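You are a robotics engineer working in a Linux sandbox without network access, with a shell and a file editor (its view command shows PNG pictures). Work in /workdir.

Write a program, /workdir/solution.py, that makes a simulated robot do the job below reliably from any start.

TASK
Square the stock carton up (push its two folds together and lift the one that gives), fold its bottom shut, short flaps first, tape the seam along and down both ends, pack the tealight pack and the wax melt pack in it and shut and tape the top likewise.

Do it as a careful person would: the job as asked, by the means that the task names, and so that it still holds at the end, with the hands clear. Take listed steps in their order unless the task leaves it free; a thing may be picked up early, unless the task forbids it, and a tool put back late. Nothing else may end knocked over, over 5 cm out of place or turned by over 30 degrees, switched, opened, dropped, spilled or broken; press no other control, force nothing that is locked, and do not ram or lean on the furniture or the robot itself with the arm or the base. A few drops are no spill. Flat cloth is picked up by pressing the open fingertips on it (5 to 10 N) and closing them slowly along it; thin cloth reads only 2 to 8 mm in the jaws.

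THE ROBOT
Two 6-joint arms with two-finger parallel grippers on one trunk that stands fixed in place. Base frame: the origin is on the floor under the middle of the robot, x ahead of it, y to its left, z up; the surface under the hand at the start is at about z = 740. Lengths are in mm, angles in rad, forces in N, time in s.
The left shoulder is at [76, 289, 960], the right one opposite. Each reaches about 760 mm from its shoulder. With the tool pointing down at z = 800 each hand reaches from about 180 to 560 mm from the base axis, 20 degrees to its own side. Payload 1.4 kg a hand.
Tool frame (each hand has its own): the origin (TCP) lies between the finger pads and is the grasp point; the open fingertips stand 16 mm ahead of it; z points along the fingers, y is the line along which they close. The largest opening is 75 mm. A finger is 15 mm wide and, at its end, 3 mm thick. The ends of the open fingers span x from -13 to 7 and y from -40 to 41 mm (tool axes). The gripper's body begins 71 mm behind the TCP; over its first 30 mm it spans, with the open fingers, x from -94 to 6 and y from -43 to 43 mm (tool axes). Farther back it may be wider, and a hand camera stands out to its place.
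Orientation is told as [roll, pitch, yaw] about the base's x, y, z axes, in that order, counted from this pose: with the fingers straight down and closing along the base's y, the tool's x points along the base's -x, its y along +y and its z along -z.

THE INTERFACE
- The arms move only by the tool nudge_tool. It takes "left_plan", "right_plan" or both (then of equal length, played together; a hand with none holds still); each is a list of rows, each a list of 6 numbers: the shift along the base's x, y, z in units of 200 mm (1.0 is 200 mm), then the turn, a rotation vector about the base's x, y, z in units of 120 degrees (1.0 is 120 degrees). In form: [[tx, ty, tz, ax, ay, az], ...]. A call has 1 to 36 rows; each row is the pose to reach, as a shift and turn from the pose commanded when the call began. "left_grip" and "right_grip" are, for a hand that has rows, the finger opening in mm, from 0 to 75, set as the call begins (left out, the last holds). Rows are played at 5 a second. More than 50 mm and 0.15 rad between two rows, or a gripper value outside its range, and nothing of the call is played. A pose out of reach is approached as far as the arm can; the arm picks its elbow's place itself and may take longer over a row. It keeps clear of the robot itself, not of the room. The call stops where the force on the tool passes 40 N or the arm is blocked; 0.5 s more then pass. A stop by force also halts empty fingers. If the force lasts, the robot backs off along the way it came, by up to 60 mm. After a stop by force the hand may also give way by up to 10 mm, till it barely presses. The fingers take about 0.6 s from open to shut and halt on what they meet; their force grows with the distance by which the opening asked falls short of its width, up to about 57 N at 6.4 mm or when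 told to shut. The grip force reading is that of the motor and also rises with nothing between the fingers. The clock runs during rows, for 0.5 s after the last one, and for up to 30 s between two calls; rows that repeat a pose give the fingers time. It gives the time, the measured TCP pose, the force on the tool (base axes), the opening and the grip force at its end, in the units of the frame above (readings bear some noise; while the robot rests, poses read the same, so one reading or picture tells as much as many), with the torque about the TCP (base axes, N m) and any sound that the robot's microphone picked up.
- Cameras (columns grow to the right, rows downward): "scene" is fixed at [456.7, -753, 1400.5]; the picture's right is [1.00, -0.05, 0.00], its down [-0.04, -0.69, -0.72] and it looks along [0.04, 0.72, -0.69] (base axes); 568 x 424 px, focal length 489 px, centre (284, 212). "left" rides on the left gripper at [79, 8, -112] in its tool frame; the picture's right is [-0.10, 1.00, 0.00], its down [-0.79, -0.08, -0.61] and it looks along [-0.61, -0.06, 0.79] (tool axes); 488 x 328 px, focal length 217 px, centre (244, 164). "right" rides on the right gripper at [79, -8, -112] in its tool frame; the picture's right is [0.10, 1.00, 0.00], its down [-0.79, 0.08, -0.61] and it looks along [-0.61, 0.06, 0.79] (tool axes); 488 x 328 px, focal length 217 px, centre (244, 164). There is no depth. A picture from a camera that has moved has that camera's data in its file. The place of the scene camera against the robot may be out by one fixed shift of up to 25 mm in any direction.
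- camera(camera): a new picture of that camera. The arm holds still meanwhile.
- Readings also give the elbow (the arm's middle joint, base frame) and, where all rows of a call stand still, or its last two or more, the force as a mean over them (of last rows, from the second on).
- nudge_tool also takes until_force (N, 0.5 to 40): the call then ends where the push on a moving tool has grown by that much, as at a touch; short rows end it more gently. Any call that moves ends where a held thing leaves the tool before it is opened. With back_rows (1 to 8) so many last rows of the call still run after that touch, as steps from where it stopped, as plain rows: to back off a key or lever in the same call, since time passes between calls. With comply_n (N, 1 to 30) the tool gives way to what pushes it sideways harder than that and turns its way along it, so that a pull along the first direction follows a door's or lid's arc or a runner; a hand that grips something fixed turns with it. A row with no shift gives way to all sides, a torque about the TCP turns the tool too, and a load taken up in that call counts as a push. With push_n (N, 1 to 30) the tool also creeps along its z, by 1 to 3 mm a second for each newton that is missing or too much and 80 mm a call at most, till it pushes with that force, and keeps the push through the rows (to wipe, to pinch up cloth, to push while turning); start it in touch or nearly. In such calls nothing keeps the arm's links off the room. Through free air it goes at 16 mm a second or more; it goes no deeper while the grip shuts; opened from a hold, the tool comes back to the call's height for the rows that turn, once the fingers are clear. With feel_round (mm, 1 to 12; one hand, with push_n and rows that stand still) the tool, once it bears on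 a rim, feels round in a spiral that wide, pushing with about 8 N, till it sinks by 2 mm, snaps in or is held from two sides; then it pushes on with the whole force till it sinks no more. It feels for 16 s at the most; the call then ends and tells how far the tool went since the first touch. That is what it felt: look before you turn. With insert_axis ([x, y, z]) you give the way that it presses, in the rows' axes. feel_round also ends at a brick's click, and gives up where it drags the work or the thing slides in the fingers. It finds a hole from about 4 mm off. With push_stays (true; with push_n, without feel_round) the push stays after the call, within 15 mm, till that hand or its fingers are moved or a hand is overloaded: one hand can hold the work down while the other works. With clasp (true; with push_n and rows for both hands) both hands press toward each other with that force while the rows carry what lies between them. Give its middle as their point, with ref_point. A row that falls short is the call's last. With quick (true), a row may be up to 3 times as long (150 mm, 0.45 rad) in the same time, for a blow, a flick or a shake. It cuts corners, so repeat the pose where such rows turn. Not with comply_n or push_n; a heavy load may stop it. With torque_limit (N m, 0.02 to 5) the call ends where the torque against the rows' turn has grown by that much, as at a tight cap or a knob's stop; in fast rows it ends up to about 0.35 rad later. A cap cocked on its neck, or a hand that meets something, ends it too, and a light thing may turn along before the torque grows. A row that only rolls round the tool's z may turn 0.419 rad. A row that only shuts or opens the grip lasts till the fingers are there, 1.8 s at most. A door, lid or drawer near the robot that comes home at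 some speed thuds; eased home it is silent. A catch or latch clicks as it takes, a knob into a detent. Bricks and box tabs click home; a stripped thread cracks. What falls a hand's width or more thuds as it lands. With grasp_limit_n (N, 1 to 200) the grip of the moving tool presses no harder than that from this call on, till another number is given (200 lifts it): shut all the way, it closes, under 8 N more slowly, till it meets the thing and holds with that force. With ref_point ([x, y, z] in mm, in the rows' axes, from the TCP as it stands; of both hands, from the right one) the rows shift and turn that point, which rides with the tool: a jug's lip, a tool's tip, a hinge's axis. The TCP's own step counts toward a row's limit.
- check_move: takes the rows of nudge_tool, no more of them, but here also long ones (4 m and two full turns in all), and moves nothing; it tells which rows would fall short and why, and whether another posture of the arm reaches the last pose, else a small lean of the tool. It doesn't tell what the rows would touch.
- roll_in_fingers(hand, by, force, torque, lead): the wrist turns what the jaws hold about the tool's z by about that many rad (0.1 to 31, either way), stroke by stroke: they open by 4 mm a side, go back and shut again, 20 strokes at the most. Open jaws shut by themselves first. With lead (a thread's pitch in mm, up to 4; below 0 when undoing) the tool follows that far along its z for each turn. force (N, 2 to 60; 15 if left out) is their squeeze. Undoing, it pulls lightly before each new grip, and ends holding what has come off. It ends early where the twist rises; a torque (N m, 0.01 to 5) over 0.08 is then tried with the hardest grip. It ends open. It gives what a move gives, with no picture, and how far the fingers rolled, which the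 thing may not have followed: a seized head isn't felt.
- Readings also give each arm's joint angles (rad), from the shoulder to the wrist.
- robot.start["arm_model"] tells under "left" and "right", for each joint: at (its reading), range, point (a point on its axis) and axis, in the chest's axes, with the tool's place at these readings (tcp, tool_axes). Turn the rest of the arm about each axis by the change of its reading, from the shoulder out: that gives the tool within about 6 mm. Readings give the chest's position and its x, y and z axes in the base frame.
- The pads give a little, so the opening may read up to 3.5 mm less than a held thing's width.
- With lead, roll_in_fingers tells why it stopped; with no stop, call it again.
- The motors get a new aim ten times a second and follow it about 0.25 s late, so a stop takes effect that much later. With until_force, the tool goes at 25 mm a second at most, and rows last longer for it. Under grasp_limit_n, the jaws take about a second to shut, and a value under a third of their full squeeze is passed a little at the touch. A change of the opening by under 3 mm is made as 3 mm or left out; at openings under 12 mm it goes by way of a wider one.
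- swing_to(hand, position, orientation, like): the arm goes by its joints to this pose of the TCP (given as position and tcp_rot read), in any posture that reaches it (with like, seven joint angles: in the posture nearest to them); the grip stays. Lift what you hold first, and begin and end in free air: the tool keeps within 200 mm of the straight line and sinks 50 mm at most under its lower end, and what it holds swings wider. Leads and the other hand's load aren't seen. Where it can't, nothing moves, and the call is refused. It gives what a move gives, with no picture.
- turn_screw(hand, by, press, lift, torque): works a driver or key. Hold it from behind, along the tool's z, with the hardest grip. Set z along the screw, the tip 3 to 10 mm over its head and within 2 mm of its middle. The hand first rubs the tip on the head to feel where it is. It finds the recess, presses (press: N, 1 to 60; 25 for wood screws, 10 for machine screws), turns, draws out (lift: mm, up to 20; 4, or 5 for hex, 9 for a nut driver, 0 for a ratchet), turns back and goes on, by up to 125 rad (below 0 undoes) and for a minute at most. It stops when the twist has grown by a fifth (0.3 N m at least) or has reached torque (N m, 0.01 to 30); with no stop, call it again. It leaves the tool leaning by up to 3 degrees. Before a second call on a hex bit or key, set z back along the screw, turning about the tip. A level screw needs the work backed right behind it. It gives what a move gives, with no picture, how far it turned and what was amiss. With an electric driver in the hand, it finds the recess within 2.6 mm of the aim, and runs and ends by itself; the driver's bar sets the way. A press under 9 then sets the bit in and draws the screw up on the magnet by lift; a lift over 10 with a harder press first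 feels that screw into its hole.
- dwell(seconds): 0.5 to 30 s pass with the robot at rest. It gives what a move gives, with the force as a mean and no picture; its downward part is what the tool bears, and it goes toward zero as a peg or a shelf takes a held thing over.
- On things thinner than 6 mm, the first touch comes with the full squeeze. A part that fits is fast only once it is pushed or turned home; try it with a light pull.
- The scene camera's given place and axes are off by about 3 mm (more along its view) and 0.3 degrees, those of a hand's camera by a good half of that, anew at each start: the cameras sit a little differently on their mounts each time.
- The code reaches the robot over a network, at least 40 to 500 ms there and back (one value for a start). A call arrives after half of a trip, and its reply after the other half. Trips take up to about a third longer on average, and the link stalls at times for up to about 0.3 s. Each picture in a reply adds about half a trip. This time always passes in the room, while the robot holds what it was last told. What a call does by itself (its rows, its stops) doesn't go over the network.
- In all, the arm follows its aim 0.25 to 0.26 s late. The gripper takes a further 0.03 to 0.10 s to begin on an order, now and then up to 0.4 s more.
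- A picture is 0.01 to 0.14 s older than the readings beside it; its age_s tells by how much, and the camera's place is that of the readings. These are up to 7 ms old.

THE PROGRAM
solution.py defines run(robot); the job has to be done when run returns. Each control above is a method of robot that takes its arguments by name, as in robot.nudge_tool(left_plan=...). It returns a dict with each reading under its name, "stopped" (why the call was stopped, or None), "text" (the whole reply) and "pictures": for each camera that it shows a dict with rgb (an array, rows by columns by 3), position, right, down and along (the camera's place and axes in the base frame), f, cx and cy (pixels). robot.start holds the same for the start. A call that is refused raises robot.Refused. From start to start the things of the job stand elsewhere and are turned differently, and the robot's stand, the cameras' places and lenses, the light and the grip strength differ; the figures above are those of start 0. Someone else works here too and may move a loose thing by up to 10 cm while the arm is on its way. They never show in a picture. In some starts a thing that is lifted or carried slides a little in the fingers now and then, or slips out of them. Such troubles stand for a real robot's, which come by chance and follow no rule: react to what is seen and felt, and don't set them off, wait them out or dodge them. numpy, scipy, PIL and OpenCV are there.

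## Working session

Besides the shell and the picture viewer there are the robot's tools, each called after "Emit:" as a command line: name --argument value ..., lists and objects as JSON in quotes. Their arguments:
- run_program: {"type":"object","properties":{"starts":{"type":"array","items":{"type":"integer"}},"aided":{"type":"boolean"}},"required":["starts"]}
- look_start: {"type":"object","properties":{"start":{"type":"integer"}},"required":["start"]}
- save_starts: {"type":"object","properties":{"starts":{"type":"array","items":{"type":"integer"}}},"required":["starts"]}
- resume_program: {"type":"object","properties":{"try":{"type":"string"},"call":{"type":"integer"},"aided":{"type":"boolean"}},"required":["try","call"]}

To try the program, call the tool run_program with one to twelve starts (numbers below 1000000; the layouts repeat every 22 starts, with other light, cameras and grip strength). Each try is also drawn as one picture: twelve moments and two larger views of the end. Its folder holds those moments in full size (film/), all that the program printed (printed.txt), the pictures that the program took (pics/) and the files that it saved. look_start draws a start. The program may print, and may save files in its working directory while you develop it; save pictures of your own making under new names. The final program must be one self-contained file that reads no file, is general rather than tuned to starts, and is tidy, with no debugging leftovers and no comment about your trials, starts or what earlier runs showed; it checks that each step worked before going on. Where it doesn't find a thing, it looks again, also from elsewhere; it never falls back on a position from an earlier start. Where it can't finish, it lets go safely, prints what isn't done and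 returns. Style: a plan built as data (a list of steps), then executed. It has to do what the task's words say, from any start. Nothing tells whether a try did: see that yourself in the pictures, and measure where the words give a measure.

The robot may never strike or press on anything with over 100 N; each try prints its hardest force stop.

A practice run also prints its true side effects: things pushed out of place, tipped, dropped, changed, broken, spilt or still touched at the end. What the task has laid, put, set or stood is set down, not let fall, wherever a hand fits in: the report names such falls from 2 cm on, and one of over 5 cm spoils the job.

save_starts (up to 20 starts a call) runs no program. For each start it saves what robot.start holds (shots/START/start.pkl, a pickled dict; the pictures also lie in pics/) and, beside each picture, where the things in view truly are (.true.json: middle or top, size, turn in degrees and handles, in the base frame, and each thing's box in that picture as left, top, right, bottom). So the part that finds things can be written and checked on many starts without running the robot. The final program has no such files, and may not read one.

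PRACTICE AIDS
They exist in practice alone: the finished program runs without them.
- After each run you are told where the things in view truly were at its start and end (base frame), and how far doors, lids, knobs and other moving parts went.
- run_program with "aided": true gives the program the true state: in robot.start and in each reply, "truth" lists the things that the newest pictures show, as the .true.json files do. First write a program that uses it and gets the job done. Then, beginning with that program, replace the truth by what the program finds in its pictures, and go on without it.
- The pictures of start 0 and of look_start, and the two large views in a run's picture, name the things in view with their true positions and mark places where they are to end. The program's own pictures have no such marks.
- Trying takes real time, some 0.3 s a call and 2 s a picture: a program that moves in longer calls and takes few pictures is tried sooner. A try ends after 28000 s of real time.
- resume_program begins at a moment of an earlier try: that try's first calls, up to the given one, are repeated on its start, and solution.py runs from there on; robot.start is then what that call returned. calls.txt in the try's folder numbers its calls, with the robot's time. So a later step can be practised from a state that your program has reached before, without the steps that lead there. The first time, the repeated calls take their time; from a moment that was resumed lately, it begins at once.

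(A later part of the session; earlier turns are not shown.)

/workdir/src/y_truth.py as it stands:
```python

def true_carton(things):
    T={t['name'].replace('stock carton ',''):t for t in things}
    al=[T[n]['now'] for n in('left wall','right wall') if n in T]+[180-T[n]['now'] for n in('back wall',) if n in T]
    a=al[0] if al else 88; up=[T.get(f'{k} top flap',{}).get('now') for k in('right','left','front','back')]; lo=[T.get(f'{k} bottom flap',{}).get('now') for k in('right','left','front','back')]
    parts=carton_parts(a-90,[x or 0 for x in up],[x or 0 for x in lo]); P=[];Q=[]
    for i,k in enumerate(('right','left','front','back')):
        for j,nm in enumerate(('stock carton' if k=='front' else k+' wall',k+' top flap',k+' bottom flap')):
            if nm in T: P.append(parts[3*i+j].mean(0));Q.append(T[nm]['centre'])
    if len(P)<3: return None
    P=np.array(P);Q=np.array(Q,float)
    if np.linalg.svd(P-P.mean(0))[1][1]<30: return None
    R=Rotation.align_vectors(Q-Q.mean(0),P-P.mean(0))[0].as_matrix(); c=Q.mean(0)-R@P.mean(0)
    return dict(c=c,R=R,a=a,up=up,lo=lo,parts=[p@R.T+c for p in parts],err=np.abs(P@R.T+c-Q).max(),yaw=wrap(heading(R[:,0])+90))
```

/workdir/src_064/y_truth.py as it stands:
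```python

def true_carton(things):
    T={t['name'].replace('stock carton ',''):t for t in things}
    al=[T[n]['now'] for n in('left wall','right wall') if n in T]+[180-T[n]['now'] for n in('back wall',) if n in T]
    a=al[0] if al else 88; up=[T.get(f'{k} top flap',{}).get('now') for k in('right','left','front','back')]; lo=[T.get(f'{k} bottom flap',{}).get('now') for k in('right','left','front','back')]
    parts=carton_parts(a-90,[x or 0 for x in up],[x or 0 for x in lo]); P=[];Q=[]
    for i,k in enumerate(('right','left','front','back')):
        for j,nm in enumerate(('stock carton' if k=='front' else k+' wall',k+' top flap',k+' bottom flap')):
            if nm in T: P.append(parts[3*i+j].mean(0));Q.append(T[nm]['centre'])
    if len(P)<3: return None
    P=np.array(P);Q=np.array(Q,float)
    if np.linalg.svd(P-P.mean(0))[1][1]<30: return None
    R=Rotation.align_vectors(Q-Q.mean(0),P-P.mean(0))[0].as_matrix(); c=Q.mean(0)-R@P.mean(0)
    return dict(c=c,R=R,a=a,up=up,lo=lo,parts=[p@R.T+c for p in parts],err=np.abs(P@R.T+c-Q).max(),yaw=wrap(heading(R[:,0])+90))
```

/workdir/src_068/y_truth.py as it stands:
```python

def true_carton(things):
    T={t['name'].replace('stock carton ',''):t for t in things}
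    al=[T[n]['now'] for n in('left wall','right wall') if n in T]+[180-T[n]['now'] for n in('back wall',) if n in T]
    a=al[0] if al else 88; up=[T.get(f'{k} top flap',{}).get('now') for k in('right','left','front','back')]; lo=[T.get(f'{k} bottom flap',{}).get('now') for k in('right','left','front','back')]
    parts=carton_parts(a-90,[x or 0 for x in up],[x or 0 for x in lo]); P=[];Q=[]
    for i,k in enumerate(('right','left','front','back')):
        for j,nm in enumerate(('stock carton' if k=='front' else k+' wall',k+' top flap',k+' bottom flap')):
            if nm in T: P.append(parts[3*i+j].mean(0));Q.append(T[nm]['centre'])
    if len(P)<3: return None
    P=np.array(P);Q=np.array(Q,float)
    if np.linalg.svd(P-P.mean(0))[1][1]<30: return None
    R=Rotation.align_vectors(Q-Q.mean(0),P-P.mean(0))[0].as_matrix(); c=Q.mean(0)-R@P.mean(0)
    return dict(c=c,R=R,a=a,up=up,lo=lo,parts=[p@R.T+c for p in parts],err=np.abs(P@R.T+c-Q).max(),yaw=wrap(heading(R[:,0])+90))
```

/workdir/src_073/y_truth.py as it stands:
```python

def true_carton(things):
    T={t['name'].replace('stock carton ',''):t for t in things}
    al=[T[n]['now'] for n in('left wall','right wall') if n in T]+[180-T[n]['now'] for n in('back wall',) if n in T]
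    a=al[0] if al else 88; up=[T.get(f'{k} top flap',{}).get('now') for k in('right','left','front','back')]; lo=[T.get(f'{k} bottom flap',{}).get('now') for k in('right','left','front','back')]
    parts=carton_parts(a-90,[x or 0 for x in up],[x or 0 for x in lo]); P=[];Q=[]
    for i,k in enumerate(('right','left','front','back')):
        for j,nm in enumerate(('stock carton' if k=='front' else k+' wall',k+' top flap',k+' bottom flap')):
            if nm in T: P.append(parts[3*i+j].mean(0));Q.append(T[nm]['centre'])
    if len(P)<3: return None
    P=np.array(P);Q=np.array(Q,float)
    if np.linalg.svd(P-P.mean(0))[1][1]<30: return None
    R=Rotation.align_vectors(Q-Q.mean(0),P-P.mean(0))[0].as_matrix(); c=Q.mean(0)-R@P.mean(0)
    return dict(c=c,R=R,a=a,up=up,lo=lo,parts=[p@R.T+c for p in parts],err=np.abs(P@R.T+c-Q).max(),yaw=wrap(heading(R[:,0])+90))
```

```bash
cd /workdir && ls && cat mk.sh && cat sm.sh
```

```text
__pycache__
an.py
an2.py
bot.py
cal.py
cal2.py
clasp.py
coll.py
crop.py
dm.py
dry.py
dry2.py
e1.py
e2.py
e3.py
e4.py
e5.py
e6.py
e7.py
e8.py
ed.py
endv.py
final_a.py
fold.py
fr.py
gun.py
kin.py
last.sh
lg.sh
lib0.py
mk.sh
mont.py
pack.py
pics
pk.py
rect.py
runs
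sh.py
shots
sm.sh
solution.py
split.txt
sq.py
src
src_064
src_067
src_068
src_073
srch.py
srch2.py
srch3.py
srch4.py
start0
t1.py
t5.py
t6.py
t7.py
t8.py
tab.py
tab2.py
tape.py
tc.py
tp.sh
v
#!/bin/bash
# mk.sh final | mk.sh ['python overrides']
cd /workdir
if [ "$1" = final ]; then cat src/[a-i]_*.py > solution.py; else (cat src/[a-i]_*.py src/y_truth.py src/z_dev.py; echo "$1") > solution.py; fi
python3 -m py_compile solution.py
#!/bin/bash
# sm.sh RUN : one summary per start
for d in /workdir/runs/$1*; do echo "$(basename $d) $(grep -E '^== end' $d/out.txt) tape $(grep -E '^ tape' $d/out.txt | sed -E 's/ tape //; s/ \[\]//; s/, /,/g' | tr '\n' ' ') slip $(grep -E '^ slip' $d/out.txt | sed -E 's/ slip #[0-9]+ //; s/ TRUE.*//; s/ q0//' | tr '\n' ' ')"; grep -E '!!|Error' $d/out.txt | cut -c1-100 | sort -u | head -4; done
```

```bash
cd /workdir && ls runs | tail -15 && grep -n "==" runs/074_start121/out.txt | tail -30
```

```text
071_start11
072_start11
073_start11
074_start110
074_start111
074_start112
074_start113
074_start114
074_start115
074_start116
074_start117
074_start118
074_start119
074_start121
074_start122
1:== 0 find the things call 0 t0 real 0 cpu 0
12:== 1 set the packs aside call 15 t21 real 45 cpu 10
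33:== 2 slide the flat carton into place call 35 t68 real 86 cpu 10
43:== 3 lay the tape gun ready call 47 t86 real 105 cpu 11
55:== 4 square the carton up call 58 t106 real 125 cpu 12
67:== 5 stand it bottom up call 73 t139 real 163 cpu 12
86:== 6 fold the bottom's short flaps call 93 t177 real 217 cpu 13
112:== 7 fold the bottom's long flaps call 121 t232 real 284 cpu 13
133:== 8 tape the bottom call 145 t280 real 333 cpu 14
196:== 9 lay the carton on its side call 210 t423 real 539 cpu 16
205:== 10 stand it on its bottom call 220 t443 real 560 cpu 16
224:== 11 spread the top's short flaps call 240 t480 real 618 cpu 17
234:== 12 pack the tealight pack call 251 t498 real 643 cpu 17
255:== 13 pack the wax melt pack call 272 t536 real 685 cpu 18
276:== 14 fold the top's short flaps call 293 t574 real 727 cpu 18
295:== 15 fold the top's long flaps call 314 t636 real 810 cpu 19
316:== 16 tape the top call 338 t685 real 860 cpu 20
384:== 16 tape the top call 408 t833 real 1083 cpu 22
455:== 17 put the tape gun back call 483 t993 real 1315 cpu 25
468:== end call 495 real 1338
```

```bash
cd /workdir && sed -n 316,470p runs/074_start121/out.txt | cut -c1-210
```

```text
== 16 tape the top call 338 t685 real 860 cpu 20
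  . hold_down:1478 c339 t687 |L(420,23,960) e(0,1,-0) F(2,-1,2) w74.9/0 box(487,-29)53 a88 95/89/49/48 
 conf #96 q0.98 (-3,-2,0,-1,-2,1,-7,-3) TRUE (487,-29,793) yaw 53 up (0,0,100) a 88 top 95/89/49/48 bot 90/90/90/90
  . hold_down:1480 c341 t690 |L(420,20,886) e(12,-11,21) F(2,-2,6) w74.9/1 box(487,-29)53 a88 95/89/60/64 
  . hold_down:1482 c342 t695 |L(405,29,849) e(84,-69,84) F(-1,0,25) w44.5/0 box(487,-29)53 a88 95/90/90/90 
  . take_gun:1090 c343 t702 |R(390,-561,862) e(1,-1,0) F(-3,4,1) w59.5/0 
 gun #97 q0.97 (413,-508,48) TRUE (412,-509,769) 47.0 tilt 0
  . take_gun:1100 c345 t704 |R(387,-560,761) e(-2,0,-1) F(0,-1,3) w59.5/0 
  . take_gun:1102 c346 t706 |R(386,-559,758) e(-3,1,-4) F(-0,1,1) w21.8/53 
  . take_gun:1105 c347 t708 |R(389,-562,851) e(-8,-3,-14) F(0,-1,-8) w21.8/52 
  . seal:1583 c348 t716 |R(669,-146,1113) e(2,1,-36) F(-8,0,-5) w21.8/54 
 slip #98 (4,4,-1) q0.83 TRUE centre (4,-11,9) handle (-89,-26,9) tilt 90
  . draw_tape:1520 c350 t717 |R(664,-137,1038) e(-1,1,-41) F(4,0,-2) w21.8/53 read(-146,6,1)-9 true(-128,4,2)-11 tilt91 box(487,-29)53 a88 95/91/90/90 
  . draw_tape:1521 c351 t719 |R(662,-134,987) e(-2,0,-39) F(1,-1,-0) w21.8/53 read(-144,8,-51)-9 true(-126,6,-50)-10 tilt91 box(487,-29)53 a88 95/91/90/90 
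  . draw_tape:1522 c352 t721 |R(647,-127,992) e(38,-40,3) F(5,-5,-2) w22.1/53 |L(410,28,853) e(61,-50,77) F(-8,5,24) w44.5/0 read(-130,8,-47)-8 true(-125,2,-48)-7 tilt91 box(487,-29)53 a88 95/91/90/90 heard: ri
  . draw_tape:1526 c353 t723 |R(651,-125,1004) e(36,-34,-6) F(6,-3,-8) w22.1/53 read(-130,9,-34)-9 true(-124,5,-37)-8 tilt91 box(487,-29)53 a88 95/91/90/90 heard: rip
  . draw_tape:1527 c354 t724 |R(652,-125,1029) e(37,-34,-8) F(6,-4,-8) w22.1/53 read(-131,9,-9)-9 true(-126,6,-11)-8 tilt90 box(487,-29)53 a88 95/91/90/90 heard: rip
  . draw_tape:1528 c355 t728 |R(618,-104,1069) e(-0,1,-41) F(8,1,-4) w21.8/53 |L(406,29,849) e(85,-69,84) F(-2,1,25) w44.5/0 read(-110,9,26)-3 true(-92,4,25)-5 tilt91 box(487,-29)53 a88 95/91/90/90 
  . draw_tape:1529 c356 t730 |R(612,-101,1050) e(7,-1,34) F(5,-2,6) w21.8/53 read(-102,1,7)-3 true(-87,-0,10)-4 tilt89 box(487,-29)53 a88 95/91/90/90 heard: rip
  . draw_tape:1532 c357 t732 |R(587,-85,1054) e(11,-3,46) F(6,-0,5) w21.8/52 read(-93,4,8)3 true(-77,-0,10)1 tilt90 box(487,-29)53 a88 95/91/90/90 
  . draw_tape:1532 c358 t734 |R(553,-61,1056) e(14,-3,49) F(6,-0,4) w21.8/53 read(-66,4,7)7 true(-51,-2,9)6 tilt90 box(487,-29)53 a88 95/91/90/90 heard: rip
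  . draw_tape:1532 c359 t735 |R(518,-37,1056) e(14,-2,53) F(4,-0,6) w21.8/53 read(-33,3,7)10 true(-19,-3,10)9 tilt90 box(487,-29)53 a88 95/91/90/90 heard: rip
  . draw_tape:1534 c360 t739 |L(410,30,892) e(2,-1,3) F(1,0,-3) w44.8/0 read(-33,3,8)10 true(-17,-3,10)8 tilt90 box(487,-29)53 a88 95/91/90/90 
  . draw_tape:1535 c361 t742 |L(495,54,881) e(1,-1,-0) F(-7,2,0) w0.0/37 read(-33,3,8)10 true(-18,-3,10)8 tilt90 box(487,-29)53 a88 95/90/90/90 
  . draw_tape:1536 c362 t744 |L(492,55,853) e(2,-3,12) F(0,1,6) w0.0/38 read(-33,3,8)10 true(-18,-3,10)8 tilt90 box(487,-29)53 a88 95/90/90/90 
  . draw_tape:1537 c363 t747 |L(491,55,846) e(33,-31,101) F(-0,1,22) w0.0/37 read(-33,3,7)10 true(-20,-3,10)9 tilt90 box(487,-29)53 a88 95/90/90/90 
  . draw_tape:1539 c364 t749 |R(468,-1,1054) e(16,1,60) F(4,0,6) w21.8/53 read(-1,3,8)18 true(14,-4,10)17 tilt90 box(487,-29)53 a88 95/90/90/90 heard: rip
  . draw_tape:1539 c365 t751 |R(419,35,1047) e(17,4,64) F(4,-1,5) w21.8/52 read(27,2,8)28 true(42,-5,9)26 tilt90 box(487,-29)53 a88 95/90/90/90 heard: rip
  . draw_tape:1539 c366 t753 |R(373,67,1035) e(15,4,62) F(2,-2,6) w21.8/53 read(54,1,9)37 true(67,-7,9)35 tilt90 box(487,-29)53 a88 95/90/90/90 heard: rip
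  . draw_tape:1539 c367 t755 |R(332,97,1019) e(13,5,54) F(2,-3,7) w21.8/53 read(78,2,9)46 true(88,-8,10)45 tilt90 box(487,-29)53 a88 95/90/90/90 heard: rip
  . draw_tape:1541 c368 t756 |R(300,119,1004) e(11,2,47) F(0,-4,6) w21.8/54 read(99,1,9)53 true(107,-10,10)52 tilt90 box(487,-29)53 a88 95/90/90/90 heard: rip
  . draw_tape:1542 c369 t760 |R(263,150,974) e(-2,-1,-30) F(1,1,0) w21.8/53 read(143,12,-18)54 true(154,-5,-22)53 tilt91 box(487,-29)53 a88 95/90/90/90 
  . draw_tape:1543 c370 t762 |R(281,132,962) e(-21,16,-28) F(-5,3,-2) w21.8/53 |L(488,56,844) e(46,-34,101) F(4,-0,21) w0.0/37 read(110,-6,-20)58 true(126,-12,-26)56 tilt89 box(487,-29)53 a88 95/90/90/90 
  . draw_tape:1551 c371 t764 |R(282,132,947) e(-21,16,-22) F(-3,4,-1) w21.8/53 read(110,-4,-36)57 true(126,-12,-41)56 tilt90 box(487,-29)53 a88 95/90/90/90 
  . draw_tape:1551 c372 t765 |R(283,131,943) e(-29,26,-19) F(-6,5,-0) w21.8/53 read(108,-4,-40)58 true(127,-12,-47)55 tilt90 box(487,-29)53 a88 95/90/90/90 
  . draw_tape:1551 c373 t766 |R(282,132,925) e(-21,15,-22) F(-3,2,-0) w21.8/53 read(110,-5,-57)58 true(126,-13,-63)56 tilt90 box(487,-29)53 a88 95/90/90/90 
  . draw_tape:1551 c374 t768 |R(283,130,925) e(-29,25,-17) F(-5,3,-1) w21.8/53 read(107,-6,-57)58 true(128,-14,-66)54 tilt90 box(487,-29)53 a88 95/90/90/90 
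  . draw_tape:1554 c375 t769 |R(301,119,941) e(-10,4,-34) F(-2,5,-5) w21.8/53 read(109,-3,-62)49 true(128,-12,-69)46 tilt90 box(487,-29)53 a88 95/90/90/90 
  . draw_tape:1554 c376 t771 |R(316,108,956) e(-12,5,-38) F(-2,3,-8) w21.8/53 read(109,-3,-61)42 true(128,-12,-67)40 tilt89 box(487,-29)53 a88 95/90/90/90 heard: snap
  . draw_tape:1557 c377 t775 |R(344,92,1089) e(-1,1,-45) F(-2,0,-8) w21.8/53 |L(491,55,846) e(33,-31,101) F(2,2,21) w0.0/37 read(176,11,40)12 true(198,-4,37)10 tilt90 box(487,-29)53 a88 95/90/90/90 
  . draw_tape:1559 c378 t779 |L(480,128,934) e(0,-0,-2) F(-3,-2,-3) w0.0/37 read(176,11,40)12 true(199,-4,38)9 tilt90 box(487,-29)53 a88 95/90/90/90 
  . carry_back:1578 c379 t780 |R(345,92,1119) e(0,1,-44) F(-0,-0,-8) w21.8/53 read(178,12,71)11 true(200,-3,68)9 tilt90 
  . carry_back:1579 c380 t785 |R(670,-149,1108) e(3,-2,-41) F(-14,0,-7) w21.8/54 read(-168,-2,67)-6 true(-146,-1,69)-8 tilt89 
  . lay_gun:1116 c381 t792 |R(387,-560,874) e(-10,-2,-11) F(0,0,-3) w21.8/53 
 slip #99 (3,6,0) q0.67 TRUE centre (-1,0,4) handle (-94,-14,3) tilt 1
  . lay_gun:1119 c383 t796 |R(383,-562,759) e(-5,-2,-1) F(2,-4,2) w21.8/53 
  . lay_gun:1120 c384 t797 |R(383,-561,758) e(-5,-1,-2) F(-1,1,2) w59.8/0 
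  . lay_gun:1122 c385 t799 |R(387,-563,861) e(-2,-3,-1) F(-1,0,-3) w59.8/0 
 gun #100 q1.00 (410,-509,48) TRUE (408,-511,769) 46.0 tilt 0
  . see_carton:956 c387 t806 |L(384,114,1007) e(1,0,-1) F(4,-1,2) w0.0/37 |R(382,-164,1005) e(-1,0,-3) F(2,1,0) w59.8/0 
 carton #102 see_ q0.98 (485,-24,794) yaw 55 skew -3 (88,86,84,89) TRUE (487,-29,792) yaw 53 up (0,-0,100) a 88 top 95/90/90/90 bot 90/90/90/90
  . clasp:1248 c390 t810 |L(343,77,928) e(0,0,0) F(2,-2,0) w0.0/37 |R(615,-133,921) e(1,-0,0) F(-13,-0,-0) w0.0/37 
 conf #104 q0.90 (-3,-2,0,1,-0,-0,4,-0) TRUE (487,-29,792) yaw 53 up (0,-0,100) a 88 top 95/90/90/90 bot 90/90/90/90
  . clasp:1250 c393 t813 |L(380,53,817) e(-1,1,-1) F(-7,3,1) w0.0/38 |R(582,-110,810) e(3,-3,-1) F(11,-2,-4) w0.0/37 
  . clasp:1251 c394 t815 |L(382,53,818) e(-52,28,-45) F(-17,11,5) w0.0/38 |R(576,-109,810) e(50,-36,3) F(10,-7,-1) w0.0/36 
  . turn_to:1266 c395 t819 |L(469,88,816) e(4,35,-20) F(-5,9,1) w0.0/38 |R(467,-153,813) e(7,-34,-21) F(4,-8,-2) w0.0/36 
  . turn_to:1268 c396 t821 |L(468,114,813) e(-2,0,-5) F(5,-1,-2) w0.0/38 |R(465,-178,811) e(-5,-0,-6) F(2,1,-2) w0.0/36 
  . turn_to:1269 c397 t823 |L(428,141,917) e(0,1,1) F(5,-2,-1) w0.0/38 |R(428,-204,915) e(1,1,-1) F(6,0,0) w0.0/37 
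  . see_carton:956 c398 t825 |L(374,108,1007) e(1,1,-0) F(-6,4,-4) w0.0/37 |R(374,-171,1008) e(1,-0,1) F(-6,-3,-4) w0.0/37 
 carton #106 see_ q0.99 (471,-29,794) yaw -3 skew -3 (88,82,91,87) TRUE (472,-33,792) yaw -5 up (0,0,100) a 88 top 95/90/90/90 bot 90/90/90/90
  . see_carton:956 c401 t828 |L(368,110,1005) e(-0,1,-2) F(5,-1,2) w0.0/37 |R(369,-169,1006) e(1,-0,-1) F(6,2,4) w0.0/37 
 carton #108 see_ q0.97 (470,-29,794) yaw -3 skew -3 (88,83,93,89) TRUE (472,-33,792) yaw -5 up (0,0,100) a 88 top 95/90/90/90 bot 90/90/90/90
 tape [1.0, 0.0, 1.0] []
PRINT Could not tape the top: the tape doesn't cover the seam and both ends
  . back_off:1603 c404 t830 |L(367,111,1004) e(-1,1,-1) F(2,-1,2) w15.0/0 
  . back_off:1603 c405 t831 |R(368,-170,1006) e(-1,-1,-0) F(-1,-0,-0) w15.0/0 
  . see_carton:956 c406 t833 |L(367,112,1004) e(-1,2,-3) F(3,-1,-1) w15.0/0 |R(368,-169,1006) e(0,-1,-2) F(2,0,0) w15.0/0 
 carton #110 see_ q0.97 (470,-29,794) yaw -3 skew -3 (87,82,95,95) TRUE (472,-33,792) yaw -5 up (0,0,100) a 88 top 95/90/90/90 bot 90/90/90/90
== 16 tape the top call 408 t833 real 1083 cpu 22
  . clasp:1248 c409 t836 |L(473,144,924) e(-0,0,-2) F(0,-1,4) w0.0/41 |R(453,-202,927) e(-0,-0,-0) F(1,2,2) w0.0/41 
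 conf #112 q0.92 (-1,-4,1,-0,0,2,0,-2) TRUE (472,-33,792) yaw -5 up (0,0,100) a 88 top 95/90/90/90 bot 90/90/90/90
  . clasp:1250 c412 t839 |L(470,100,816) e(-2,1,-1) F(-4,2,1) w0.0/40 |R(454,-156,814) e(-3,1,-3) F(0,-1,0) w0.0/41 
  . clasp:1251 c413 t840 |L(469,89,820) e(8,33,-15) F(-4,10,2) w0.0/41 |R(454,-151,816) e(1,-34,-19) F(-9,-10,1) w0.0/41 
  . turn_to:1266 c414 t845 |L(393,48,822) e(-30,38,-41) F(-3,7,2) w0.0/41 |R(582,-119,812) e(58,-43,6) F(-1,-7,4) w0.0/40 
  . turn_to:1268 c415 t847 |L(352,47,816) e(-2,0,-2) F(4,-2,-2) w0.0/41 |R(590,-120,811) e(1,-1,-1) F(-10,1,2) w0.0/41 
  . turn_to:1269 c416 t849 |L(308,25,918) e(1,-1,0) F(1,0,-2) w0.0/41 |R(588,-168,907) e(-2,-0,-2) F(2,1,-1) w0.0/41 
  . see_carton:956 c417 t852 |L(373,105,1007) e(0,-2,-1) F(-6,2,-4) w0.0/41 |R(376,-171,1007) e(2,-0,-1) F(3,1,2) w0.0/40 
 carton #114 see_ q0.96 (489,-23,794) yaw 54 skew -3 (81,85,87,90) TRUE (490,-28,792) yaw 53 up (-0,0,100) a 88 top 95/90/90/90 bot 90/90/90/90
  . hold_down:1478 c420 t855 |L(423,25,960) e(0,1,-0) F(3,-2,2) w74.9/0 box(490,-28)53 a88 95/90/90/90 
 conf #115 q1.00 (-7,-0,0,1,2,-0,0,-1) TRUE (490,-28,792) yaw 53 up (-0,0,100) a 88 top 95/90/90/90 bot 90/90/90/90
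  . hold_down:1480 c422 t857 |L(410,34,865) e(-1,0,0) F(1,-0,2) w74.9/0 box(490,-28)53 a88 95/90/90/90 
  . hold_down:1482 c423 t862 |L(400,36,849) e(77,-64,84) F(-7,5,29) w44.8/0 box(490,-27)52 a88 95/90/90/90 
  . take_gun:1090 c424 t869 |R(387,-563,862) e(2,-2,-0) F(-3,4,-0) w60.2/0 
 gun #116 q0.98 (409,-510,47) TRUE (408,-511,769) 46.0 tilt 0
  . take_gun:1100 c426 t872 |R(382,-563,761) e(-2,-1,-1) F(1,-0,2) w60.2/0 
  . take_gun:1101 c427 t873 |R(383,-561,760) e(-3,-1,-3) F(-2,1,1) w60.2/0 
  . take_gun:1102 c428 t875 |R(383,-561,760) e(-3,-1,-3) F(-2,1,1) w21.8/53 
  . take_gun:1105 c429 t877 |R(383,-566,851) e(-10,-6,-13) F(-4,4,-6) w21.8/54 
  . seal:1583 c430 t884 |R(671,-145,1115) e(1,1,-34) F(1,-0,-3) w21.8/53 
 slip #117 (4,2,-0) q0.82 TRUE centre (5,-11,5) handle (-89,-26,6) tilt 90
  . draw_tape:1520 c432 t886 |R(664,-139,1038) e(-2,0,-41) F(-6,-2,-2) w21.8/53 read(-146,1,0)-9 true(-127,4,0)-10 tilt90 box(490,-27)52 a88 95/90/90/90 
  . draw_tape:1521 c433 t888 |R(663,-135,989) e(-2,-1,-38) F(0,-2,-1) w21.8/53 read(-143,3,-49)-9 true(-125,6,-49)-10 tilt90 box(490,-27)52 a88 95/90/90/90 
  . draw_tape:1522 c434 t890 |R(649,-127,992) e(38,-40,3) F(5,-5,-3) w22.1/54 |L(405,34,853) e(54,-46,78) F(-10,9,26) w44.8/0 read(-131,4,-48)-8 true(-125,4,-49)-7 tilt91 box(490,-27)52 a88 95/90/90/90 heard: r
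  . draw_tape:1526 c435 t892 |R(655,-126,1004) e(37,-34,-7) F(3,-6,-7) w22.1/53 read(-132,5,-35)-9 true(-125,8,-37)-8 tilt90 box(490,-27)52 a88 95/90/90/90 heard: rip
  . draw_tape:1527 c436 t893 |R(654,-125,1030) e(36,-34,-8) F(4,-3,-8) w22.1/53 read(-132,5,-8)-9 true(-124,9,-11)-8 tilt90 box(490,-27)52 a88 95/90/90/90 heard: rip
  . draw_tape:1528 c437 t897 |R(622,-106,1071) e(0,-1,-39) F(5,-0,-6) w21.8/53 |L(401,36,849) e(77,-64,84) F(-5,4,29) w44.8/0 read(-114,4,27)-3 true(-95,5,25)-4 tilt90 box(490,-27)52 a88 95/90/90/90 
  . draw_tape:1529 c438 t900 |R(615,-100,1051) e(7,1,35) F(4,-2,9) w21.8/53 read(-104,1,8)-3 true(-86,3,10)-4 tilt89 box(490,-27)52 a88 95/90/90/90 heard: rip
  . draw_tape:1532 c439 t901 |R(589,-86,1056) e(10,-4,46) F(5,0,7) w21.8/54 read(-96,-1,8)3 true(-80,-0,10)2 tilt90 box(490,-27)52 a88 95/90/90/90 
  . draw_tape:1532 c440 t903 |R(554,-61,1057) e(13,-3,50) F(7,0,4) w21.8/53 read(-65,-0,9)7 true(-49,-1,10)5 tilt90 box(490,-27)52 a88 95/90/90/90 heard: rip
  . draw_tape:1532 c441 t904 |R(522,-37,1057) e(15,-2,53) F(4,-0,5) w21.8/53 read(-35,0,9)10 true(-21,-2,10)9 tilt90 box(490,-28)52 a88 95/90/90/90 heard: rip
  . draw_tape:1534 c442 t908 |L(412,31,891) e(2,-2,3) F(1,1,-3) w45.1/0 read(-35,0,9)10 true(-20,-2,10)8 tilt90 box(490,-28)52 a88 95/90/90/90 
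  . draw_tape:1535 c443 t911 |L(496,58,884) e(-0,1,2) F(-0,2,1) w0.0/30 read(-35,0,9)10 true(-20,-2,10)8 tilt90 box(490,-28)52 a88 95/90/90/90 
  . draw_tape:1536 c444 t913 |L(493,58,853) e(-0,-2,13) F(0,1,5) w0.0/30 read(-35,0,9)10 true(-18,-1,10)8 tilt90 box(490,-28)52 a88 95/90/90/90 
  . draw_tape:1537 c445 t916 |L(492,58,846) e(31,-30,101) F(-1,2,22) w0.0/31 read(-35,0,9)10 true(-19,-1,10)9 tilt90 box(490,-28)52 a88 95/90/90/90 
  . draw_tape:1539 c446 t918 |R(471,-1,1055) e(17,1,61) F(4,0,6) w21.8/53 read(-3,-1,9)18 true(12,-4,9)17 tilt90 box(490,-28)52 a88 95/90/90/90 heard: rip
  . draw_tape:1539 c447 t920 |R(421,36,1048) e(17,4,65) F(4,1,4) w21.8/53 read(28,-1,10)28 true(41,-5,9)26 tilt90 box(490,-28)52 a88 95/90/90/90 heard: rip
  . draw_tape:1539 c448 t922 |R(375,68,1036) e(15,5,63) F(2,-2,7) w21.8/53 read(54,-2,10)37 true(67,-8,9)36 tilt90 box(490,-28)52 a88 95/90/90/90 heard: rip
  . draw_tape:1539 c449 t924 |R(335,99,1021) e(13,6,55) F(2,-1,7) w21.8/53 read(79,-1,11)46 true(89,-8,9)45 tilt90 box(490,-28)52 a88 95/90/90/90 heard: rip
  . draw_tape:1541 c450 t925 |R(304,120,1005) e(11,3,47) F(2,-3,8) w21.8/53 read(99,-2,10)52 true(107,-11,9)52 tilt90 box(490,-28)52 a88 95/90/90/90 heard: rip
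  . draw_tape:1542 c451 t929 |R(269,151,974) e(-0,-0,-31) F(1,-0,-1) w21.8/53 read(140,9,-18)54 true(150,-5,-22)53 tilt91 box(490,-28)52 a88 95/90/90/90 
  . draw_tape:1543 c452 t931 |R(286,134,963) e(-21,17,-28) F(-4,3,-3) w21.8/52 |L(490,59,844) e(43,-33,102) F(4,0,22) w0.0/30 read(110,-7,-20)57 true(127,-12,-27)55 tilt89 box(490,-28)52 a88 95/90/90/90 
  . draw_tape:1551 c453 t933 |R(286,134,949) e(-21,17,-22) F(-2,2,-0) w21.8/52 read(110,-6,-36)57 true(127,-12,-43)55 tilt90 box(490,-28)52 a88 95/90/90/90 heard: rip
  . draw_tape:1551 c454 t934 |R(286,134,929) e(-21,17,-21) F(-4,3,-0) w21.8/53 read(110,-6,-55)57 true(127,-12,-62)55 tilt90 box(490,-28)52 a88 95/90/90/90 heard: snap, rip
  . draw_tape:1554 c455 t935 |R(304,121,946) e(-11,5,-31) F(-0,5,-8) w21.8/53 read(110,-5,-58)48 true(127,-11,-65)46 tilt89 box(490,-28)52 a88 95/90/90/90 
  . draw_tape:1554 c456 t936 |R(319,110,959) e(-14,7,-36) F(-1,5,-6) w21.8/53 read(110,-4,-58)42 true(126,-11,-63)40 tilt89 box(490,-28)52 a88 95/90/90/90 heard: snap
  . draw_tape:1557 c457 t940 |R(350,91,1089) e(0,0,-44) F(-2,1,-8) w21.8/53 |L(492,58,846) e(31,-30,102) F(-3,2,20) w0.0/31 read(173,7,41)12 true(194,-4,37)10 tilt90 box(490,-28)52 a88 95/90/90/90 
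  . draw_tape:1559 c458 t945 |L(484,130,935) e(0,0,-1) F(-1,-0,-3) w0.0/31 read(173,7,41)12 true(195,-4,37)10 tilt90 box(490,-28)52 a88 95/90/90/90 
  . carry_back:1578 c459 t946 |R(350,91,1119) e(0,0,-44) F(-1,-0,-8) w21.8/52 read(175,7,71)11 true(196,-4,66)9 tilt90 
  . carry_back:1579 c460 t951 |R(673,-146,1108) e(3,-0,-41) F(-4,1,-6) w21.8/52 read(-167,-1,67)-6 true(-146,4,66)-8 tilt89 
  . lay_gun:1116 c461 t957 |R(384,-561,874) e(-8,-1,-11) F(-1,1,-3) w21.8/53 
 slip #118 (3,3,1) q0.71 TRUE centre (1,1,1) handle (-94,-15,1) tilt 2
  . lay_gun:1119 c463 t961 |R(380,-563,761) e(-4,-1,1) F(-1,1,2) w21.8/53 
  . lay_gun:1120 c464 t963 |R(381,-564,760) e(-3,-2,0) F(-0,1,3) w59.8/0 
  . lay_gun:1122 c465 t964 |R(382,-564,860) e(-2,-2,-2) F(-1,1,-2) w59.8/0 
 gun #119 q0.98 (408,-510,46) TRUE (407,-511,769) 45.0 tilt 0
  . see_carton:956 c467 t971 |L(385,116,1006) e(-1,0,-1) F(4,-2,1) w0.0/31 |R(385,-163,1004) e(-1,-1,-4) F(0,0,-3) w59.8/0 
 carton #121 see_ q0.97 (488,-23,794) yaw 54 skew -3 (88,88,84,90) TRUE (490,-28,792) yaw 52 up (-0,0,100) a 88 top 95/90/90/90 bot 90/90/90/90
  . clasp:1248 c470 t976 |L(347,80,929) e(-0,1,1) F(4,0,2) w0.0/31 |R(617,-133,920) e(1,0,-0) F(-10,0,0) w0.0/37 
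 conf #123 q0.89 (-2,-2,0,1,-1,-0,4,-1) TRUE (490,-28,792) yaw 52 up (-0,0,100) a 88 top 95/90/90/90 bot 90/90/90/90
  . clasp:1250 c473 t978 |L(385,56,818) e(0,1,0) F(-5,3,2) w0.0/31 |R(586,-110,812) e(5,-3,-0) F(11,-1,-3) w0.0/36 
  . clasp:1251 c474 t980 |L(388,55,819) e(-50,29,-43) F(-15,10,3) w0.0/31 |R(580,-109,812) e(51,-37,5) F(14,-8,-2) w0.0/36 
  . turn_to:1266 c475 t984 |L(470,88,817) e(6,35,-19) F(-6,9,1) w0.0/31 |R(467,-153,814) e(7,-34,-20) F(4,-8,-3) w0.0/37 
  . turn_to:1268 c476 t986 |L(467,114,813) e(-3,1,-4) F(2,-2,-3) w0.0/31 |R(466,-176,812) e(-4,1,-5) F(4,1,-2) w0.0/37 
  . turn_to:1269 c477 t988 |L(427,141,915) e(-1,0,-1) F(4,-0,-1) w0.0/31 |R(426,-206,913) e(-1,-1,-3) F(7,-0,0) w0.0/36 
  . see_carton:956 c478 t991 |L(374,108,1008) e(0,1,0) F(-3,3,-3) w0.0/30 |R(374,-171,1008) e(0,-0,1) F(-4,-3,-3) w0.0/36 
 carton #125 see_ q0.97 (471,-30,794) yaw -3 skew -3 (88,88,90,88) TRUE (472,-33,792) yaw -4 up (0,0,100) a 88 top 95/90/90/90 bot 90/90/90/90
  . see_carton:956 c481 t993 |L(368,110,1007) e(-1,1,-1) F(4,-2,3) w0.0/31 |R(370,-169,1007) e(2,-0,-0) F(4,2,1) w0.0/37 
 carton #127 see_ q0.98 (470,-29,794) yaw -3 skew -3 (88,87,91,89) TRUE (472,-33,792) yaw -4 up (0,0,100) a 88 top 95/90/90/90 bot 90/90/90/90
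 tape [1.0, 1.0, 1.0] []
== 17 put the tape gun back call 483 t993 real 1315 cpu 25
  . take_gun:1090 c484 t998 |R(385,-564,863) e(2,-3,1) F(-4,6,-0) w59.8/0 
 gun #128 q0.75 (410,-510,46) TRUE (407,-511,769) 45.0 tilt 0
  . take_gun:1100 c486 t1001 |R(383,-561,763) e(-1,0,1) F(0,1,1) w59.8/0 
  . take_gun:1102 c487 t1003 |R(383,-561,761) e(-1,0,-1) F(1,-0,2) w21.8/53 
  . take_gun:1105 c488 t1004 |R(386,-565,797) e(-8,-4,-12) F(-2,3,-6) w21.8/53 
  . lay_gun:1116 c489 t1007 |R(454,-668,812) e(-15,5,-22) F(-6,9,-4) w21.8/53 
 slip #129 (3,2,-0) q0.70 TRUE centre (-1,1,0) handle (-96,-15,-0) tilt 0
  . lay_gun:1119 c491 t1010 |R(452,-667,761) e(-3,-1,1) F(-1,2,1) w21.8/54 
  . lay_gun:1120 c492 t1011 |R(452,-668,761) e(-3,-2,1) F(0,0,2) w59.8/0 
  . lay_gun:1122 c493 t1013 |R(452,-667,862) e(-3,-1,0) F(-0,0,-3) w59.8/0 
 gun #130 q0.77 (505,-639,11) TRUE (501,-641,769) 10.0 tilt 0
  . clear_hands:1610 c495 t1018 |L(328,299,1009) e(-2,-1,-1) F(6,-2,3) w0.0/31 |R(331,-300,1011) e(1,0,1) F(3,-2,3) w59.8/0 
== end call 495 real 1338
```

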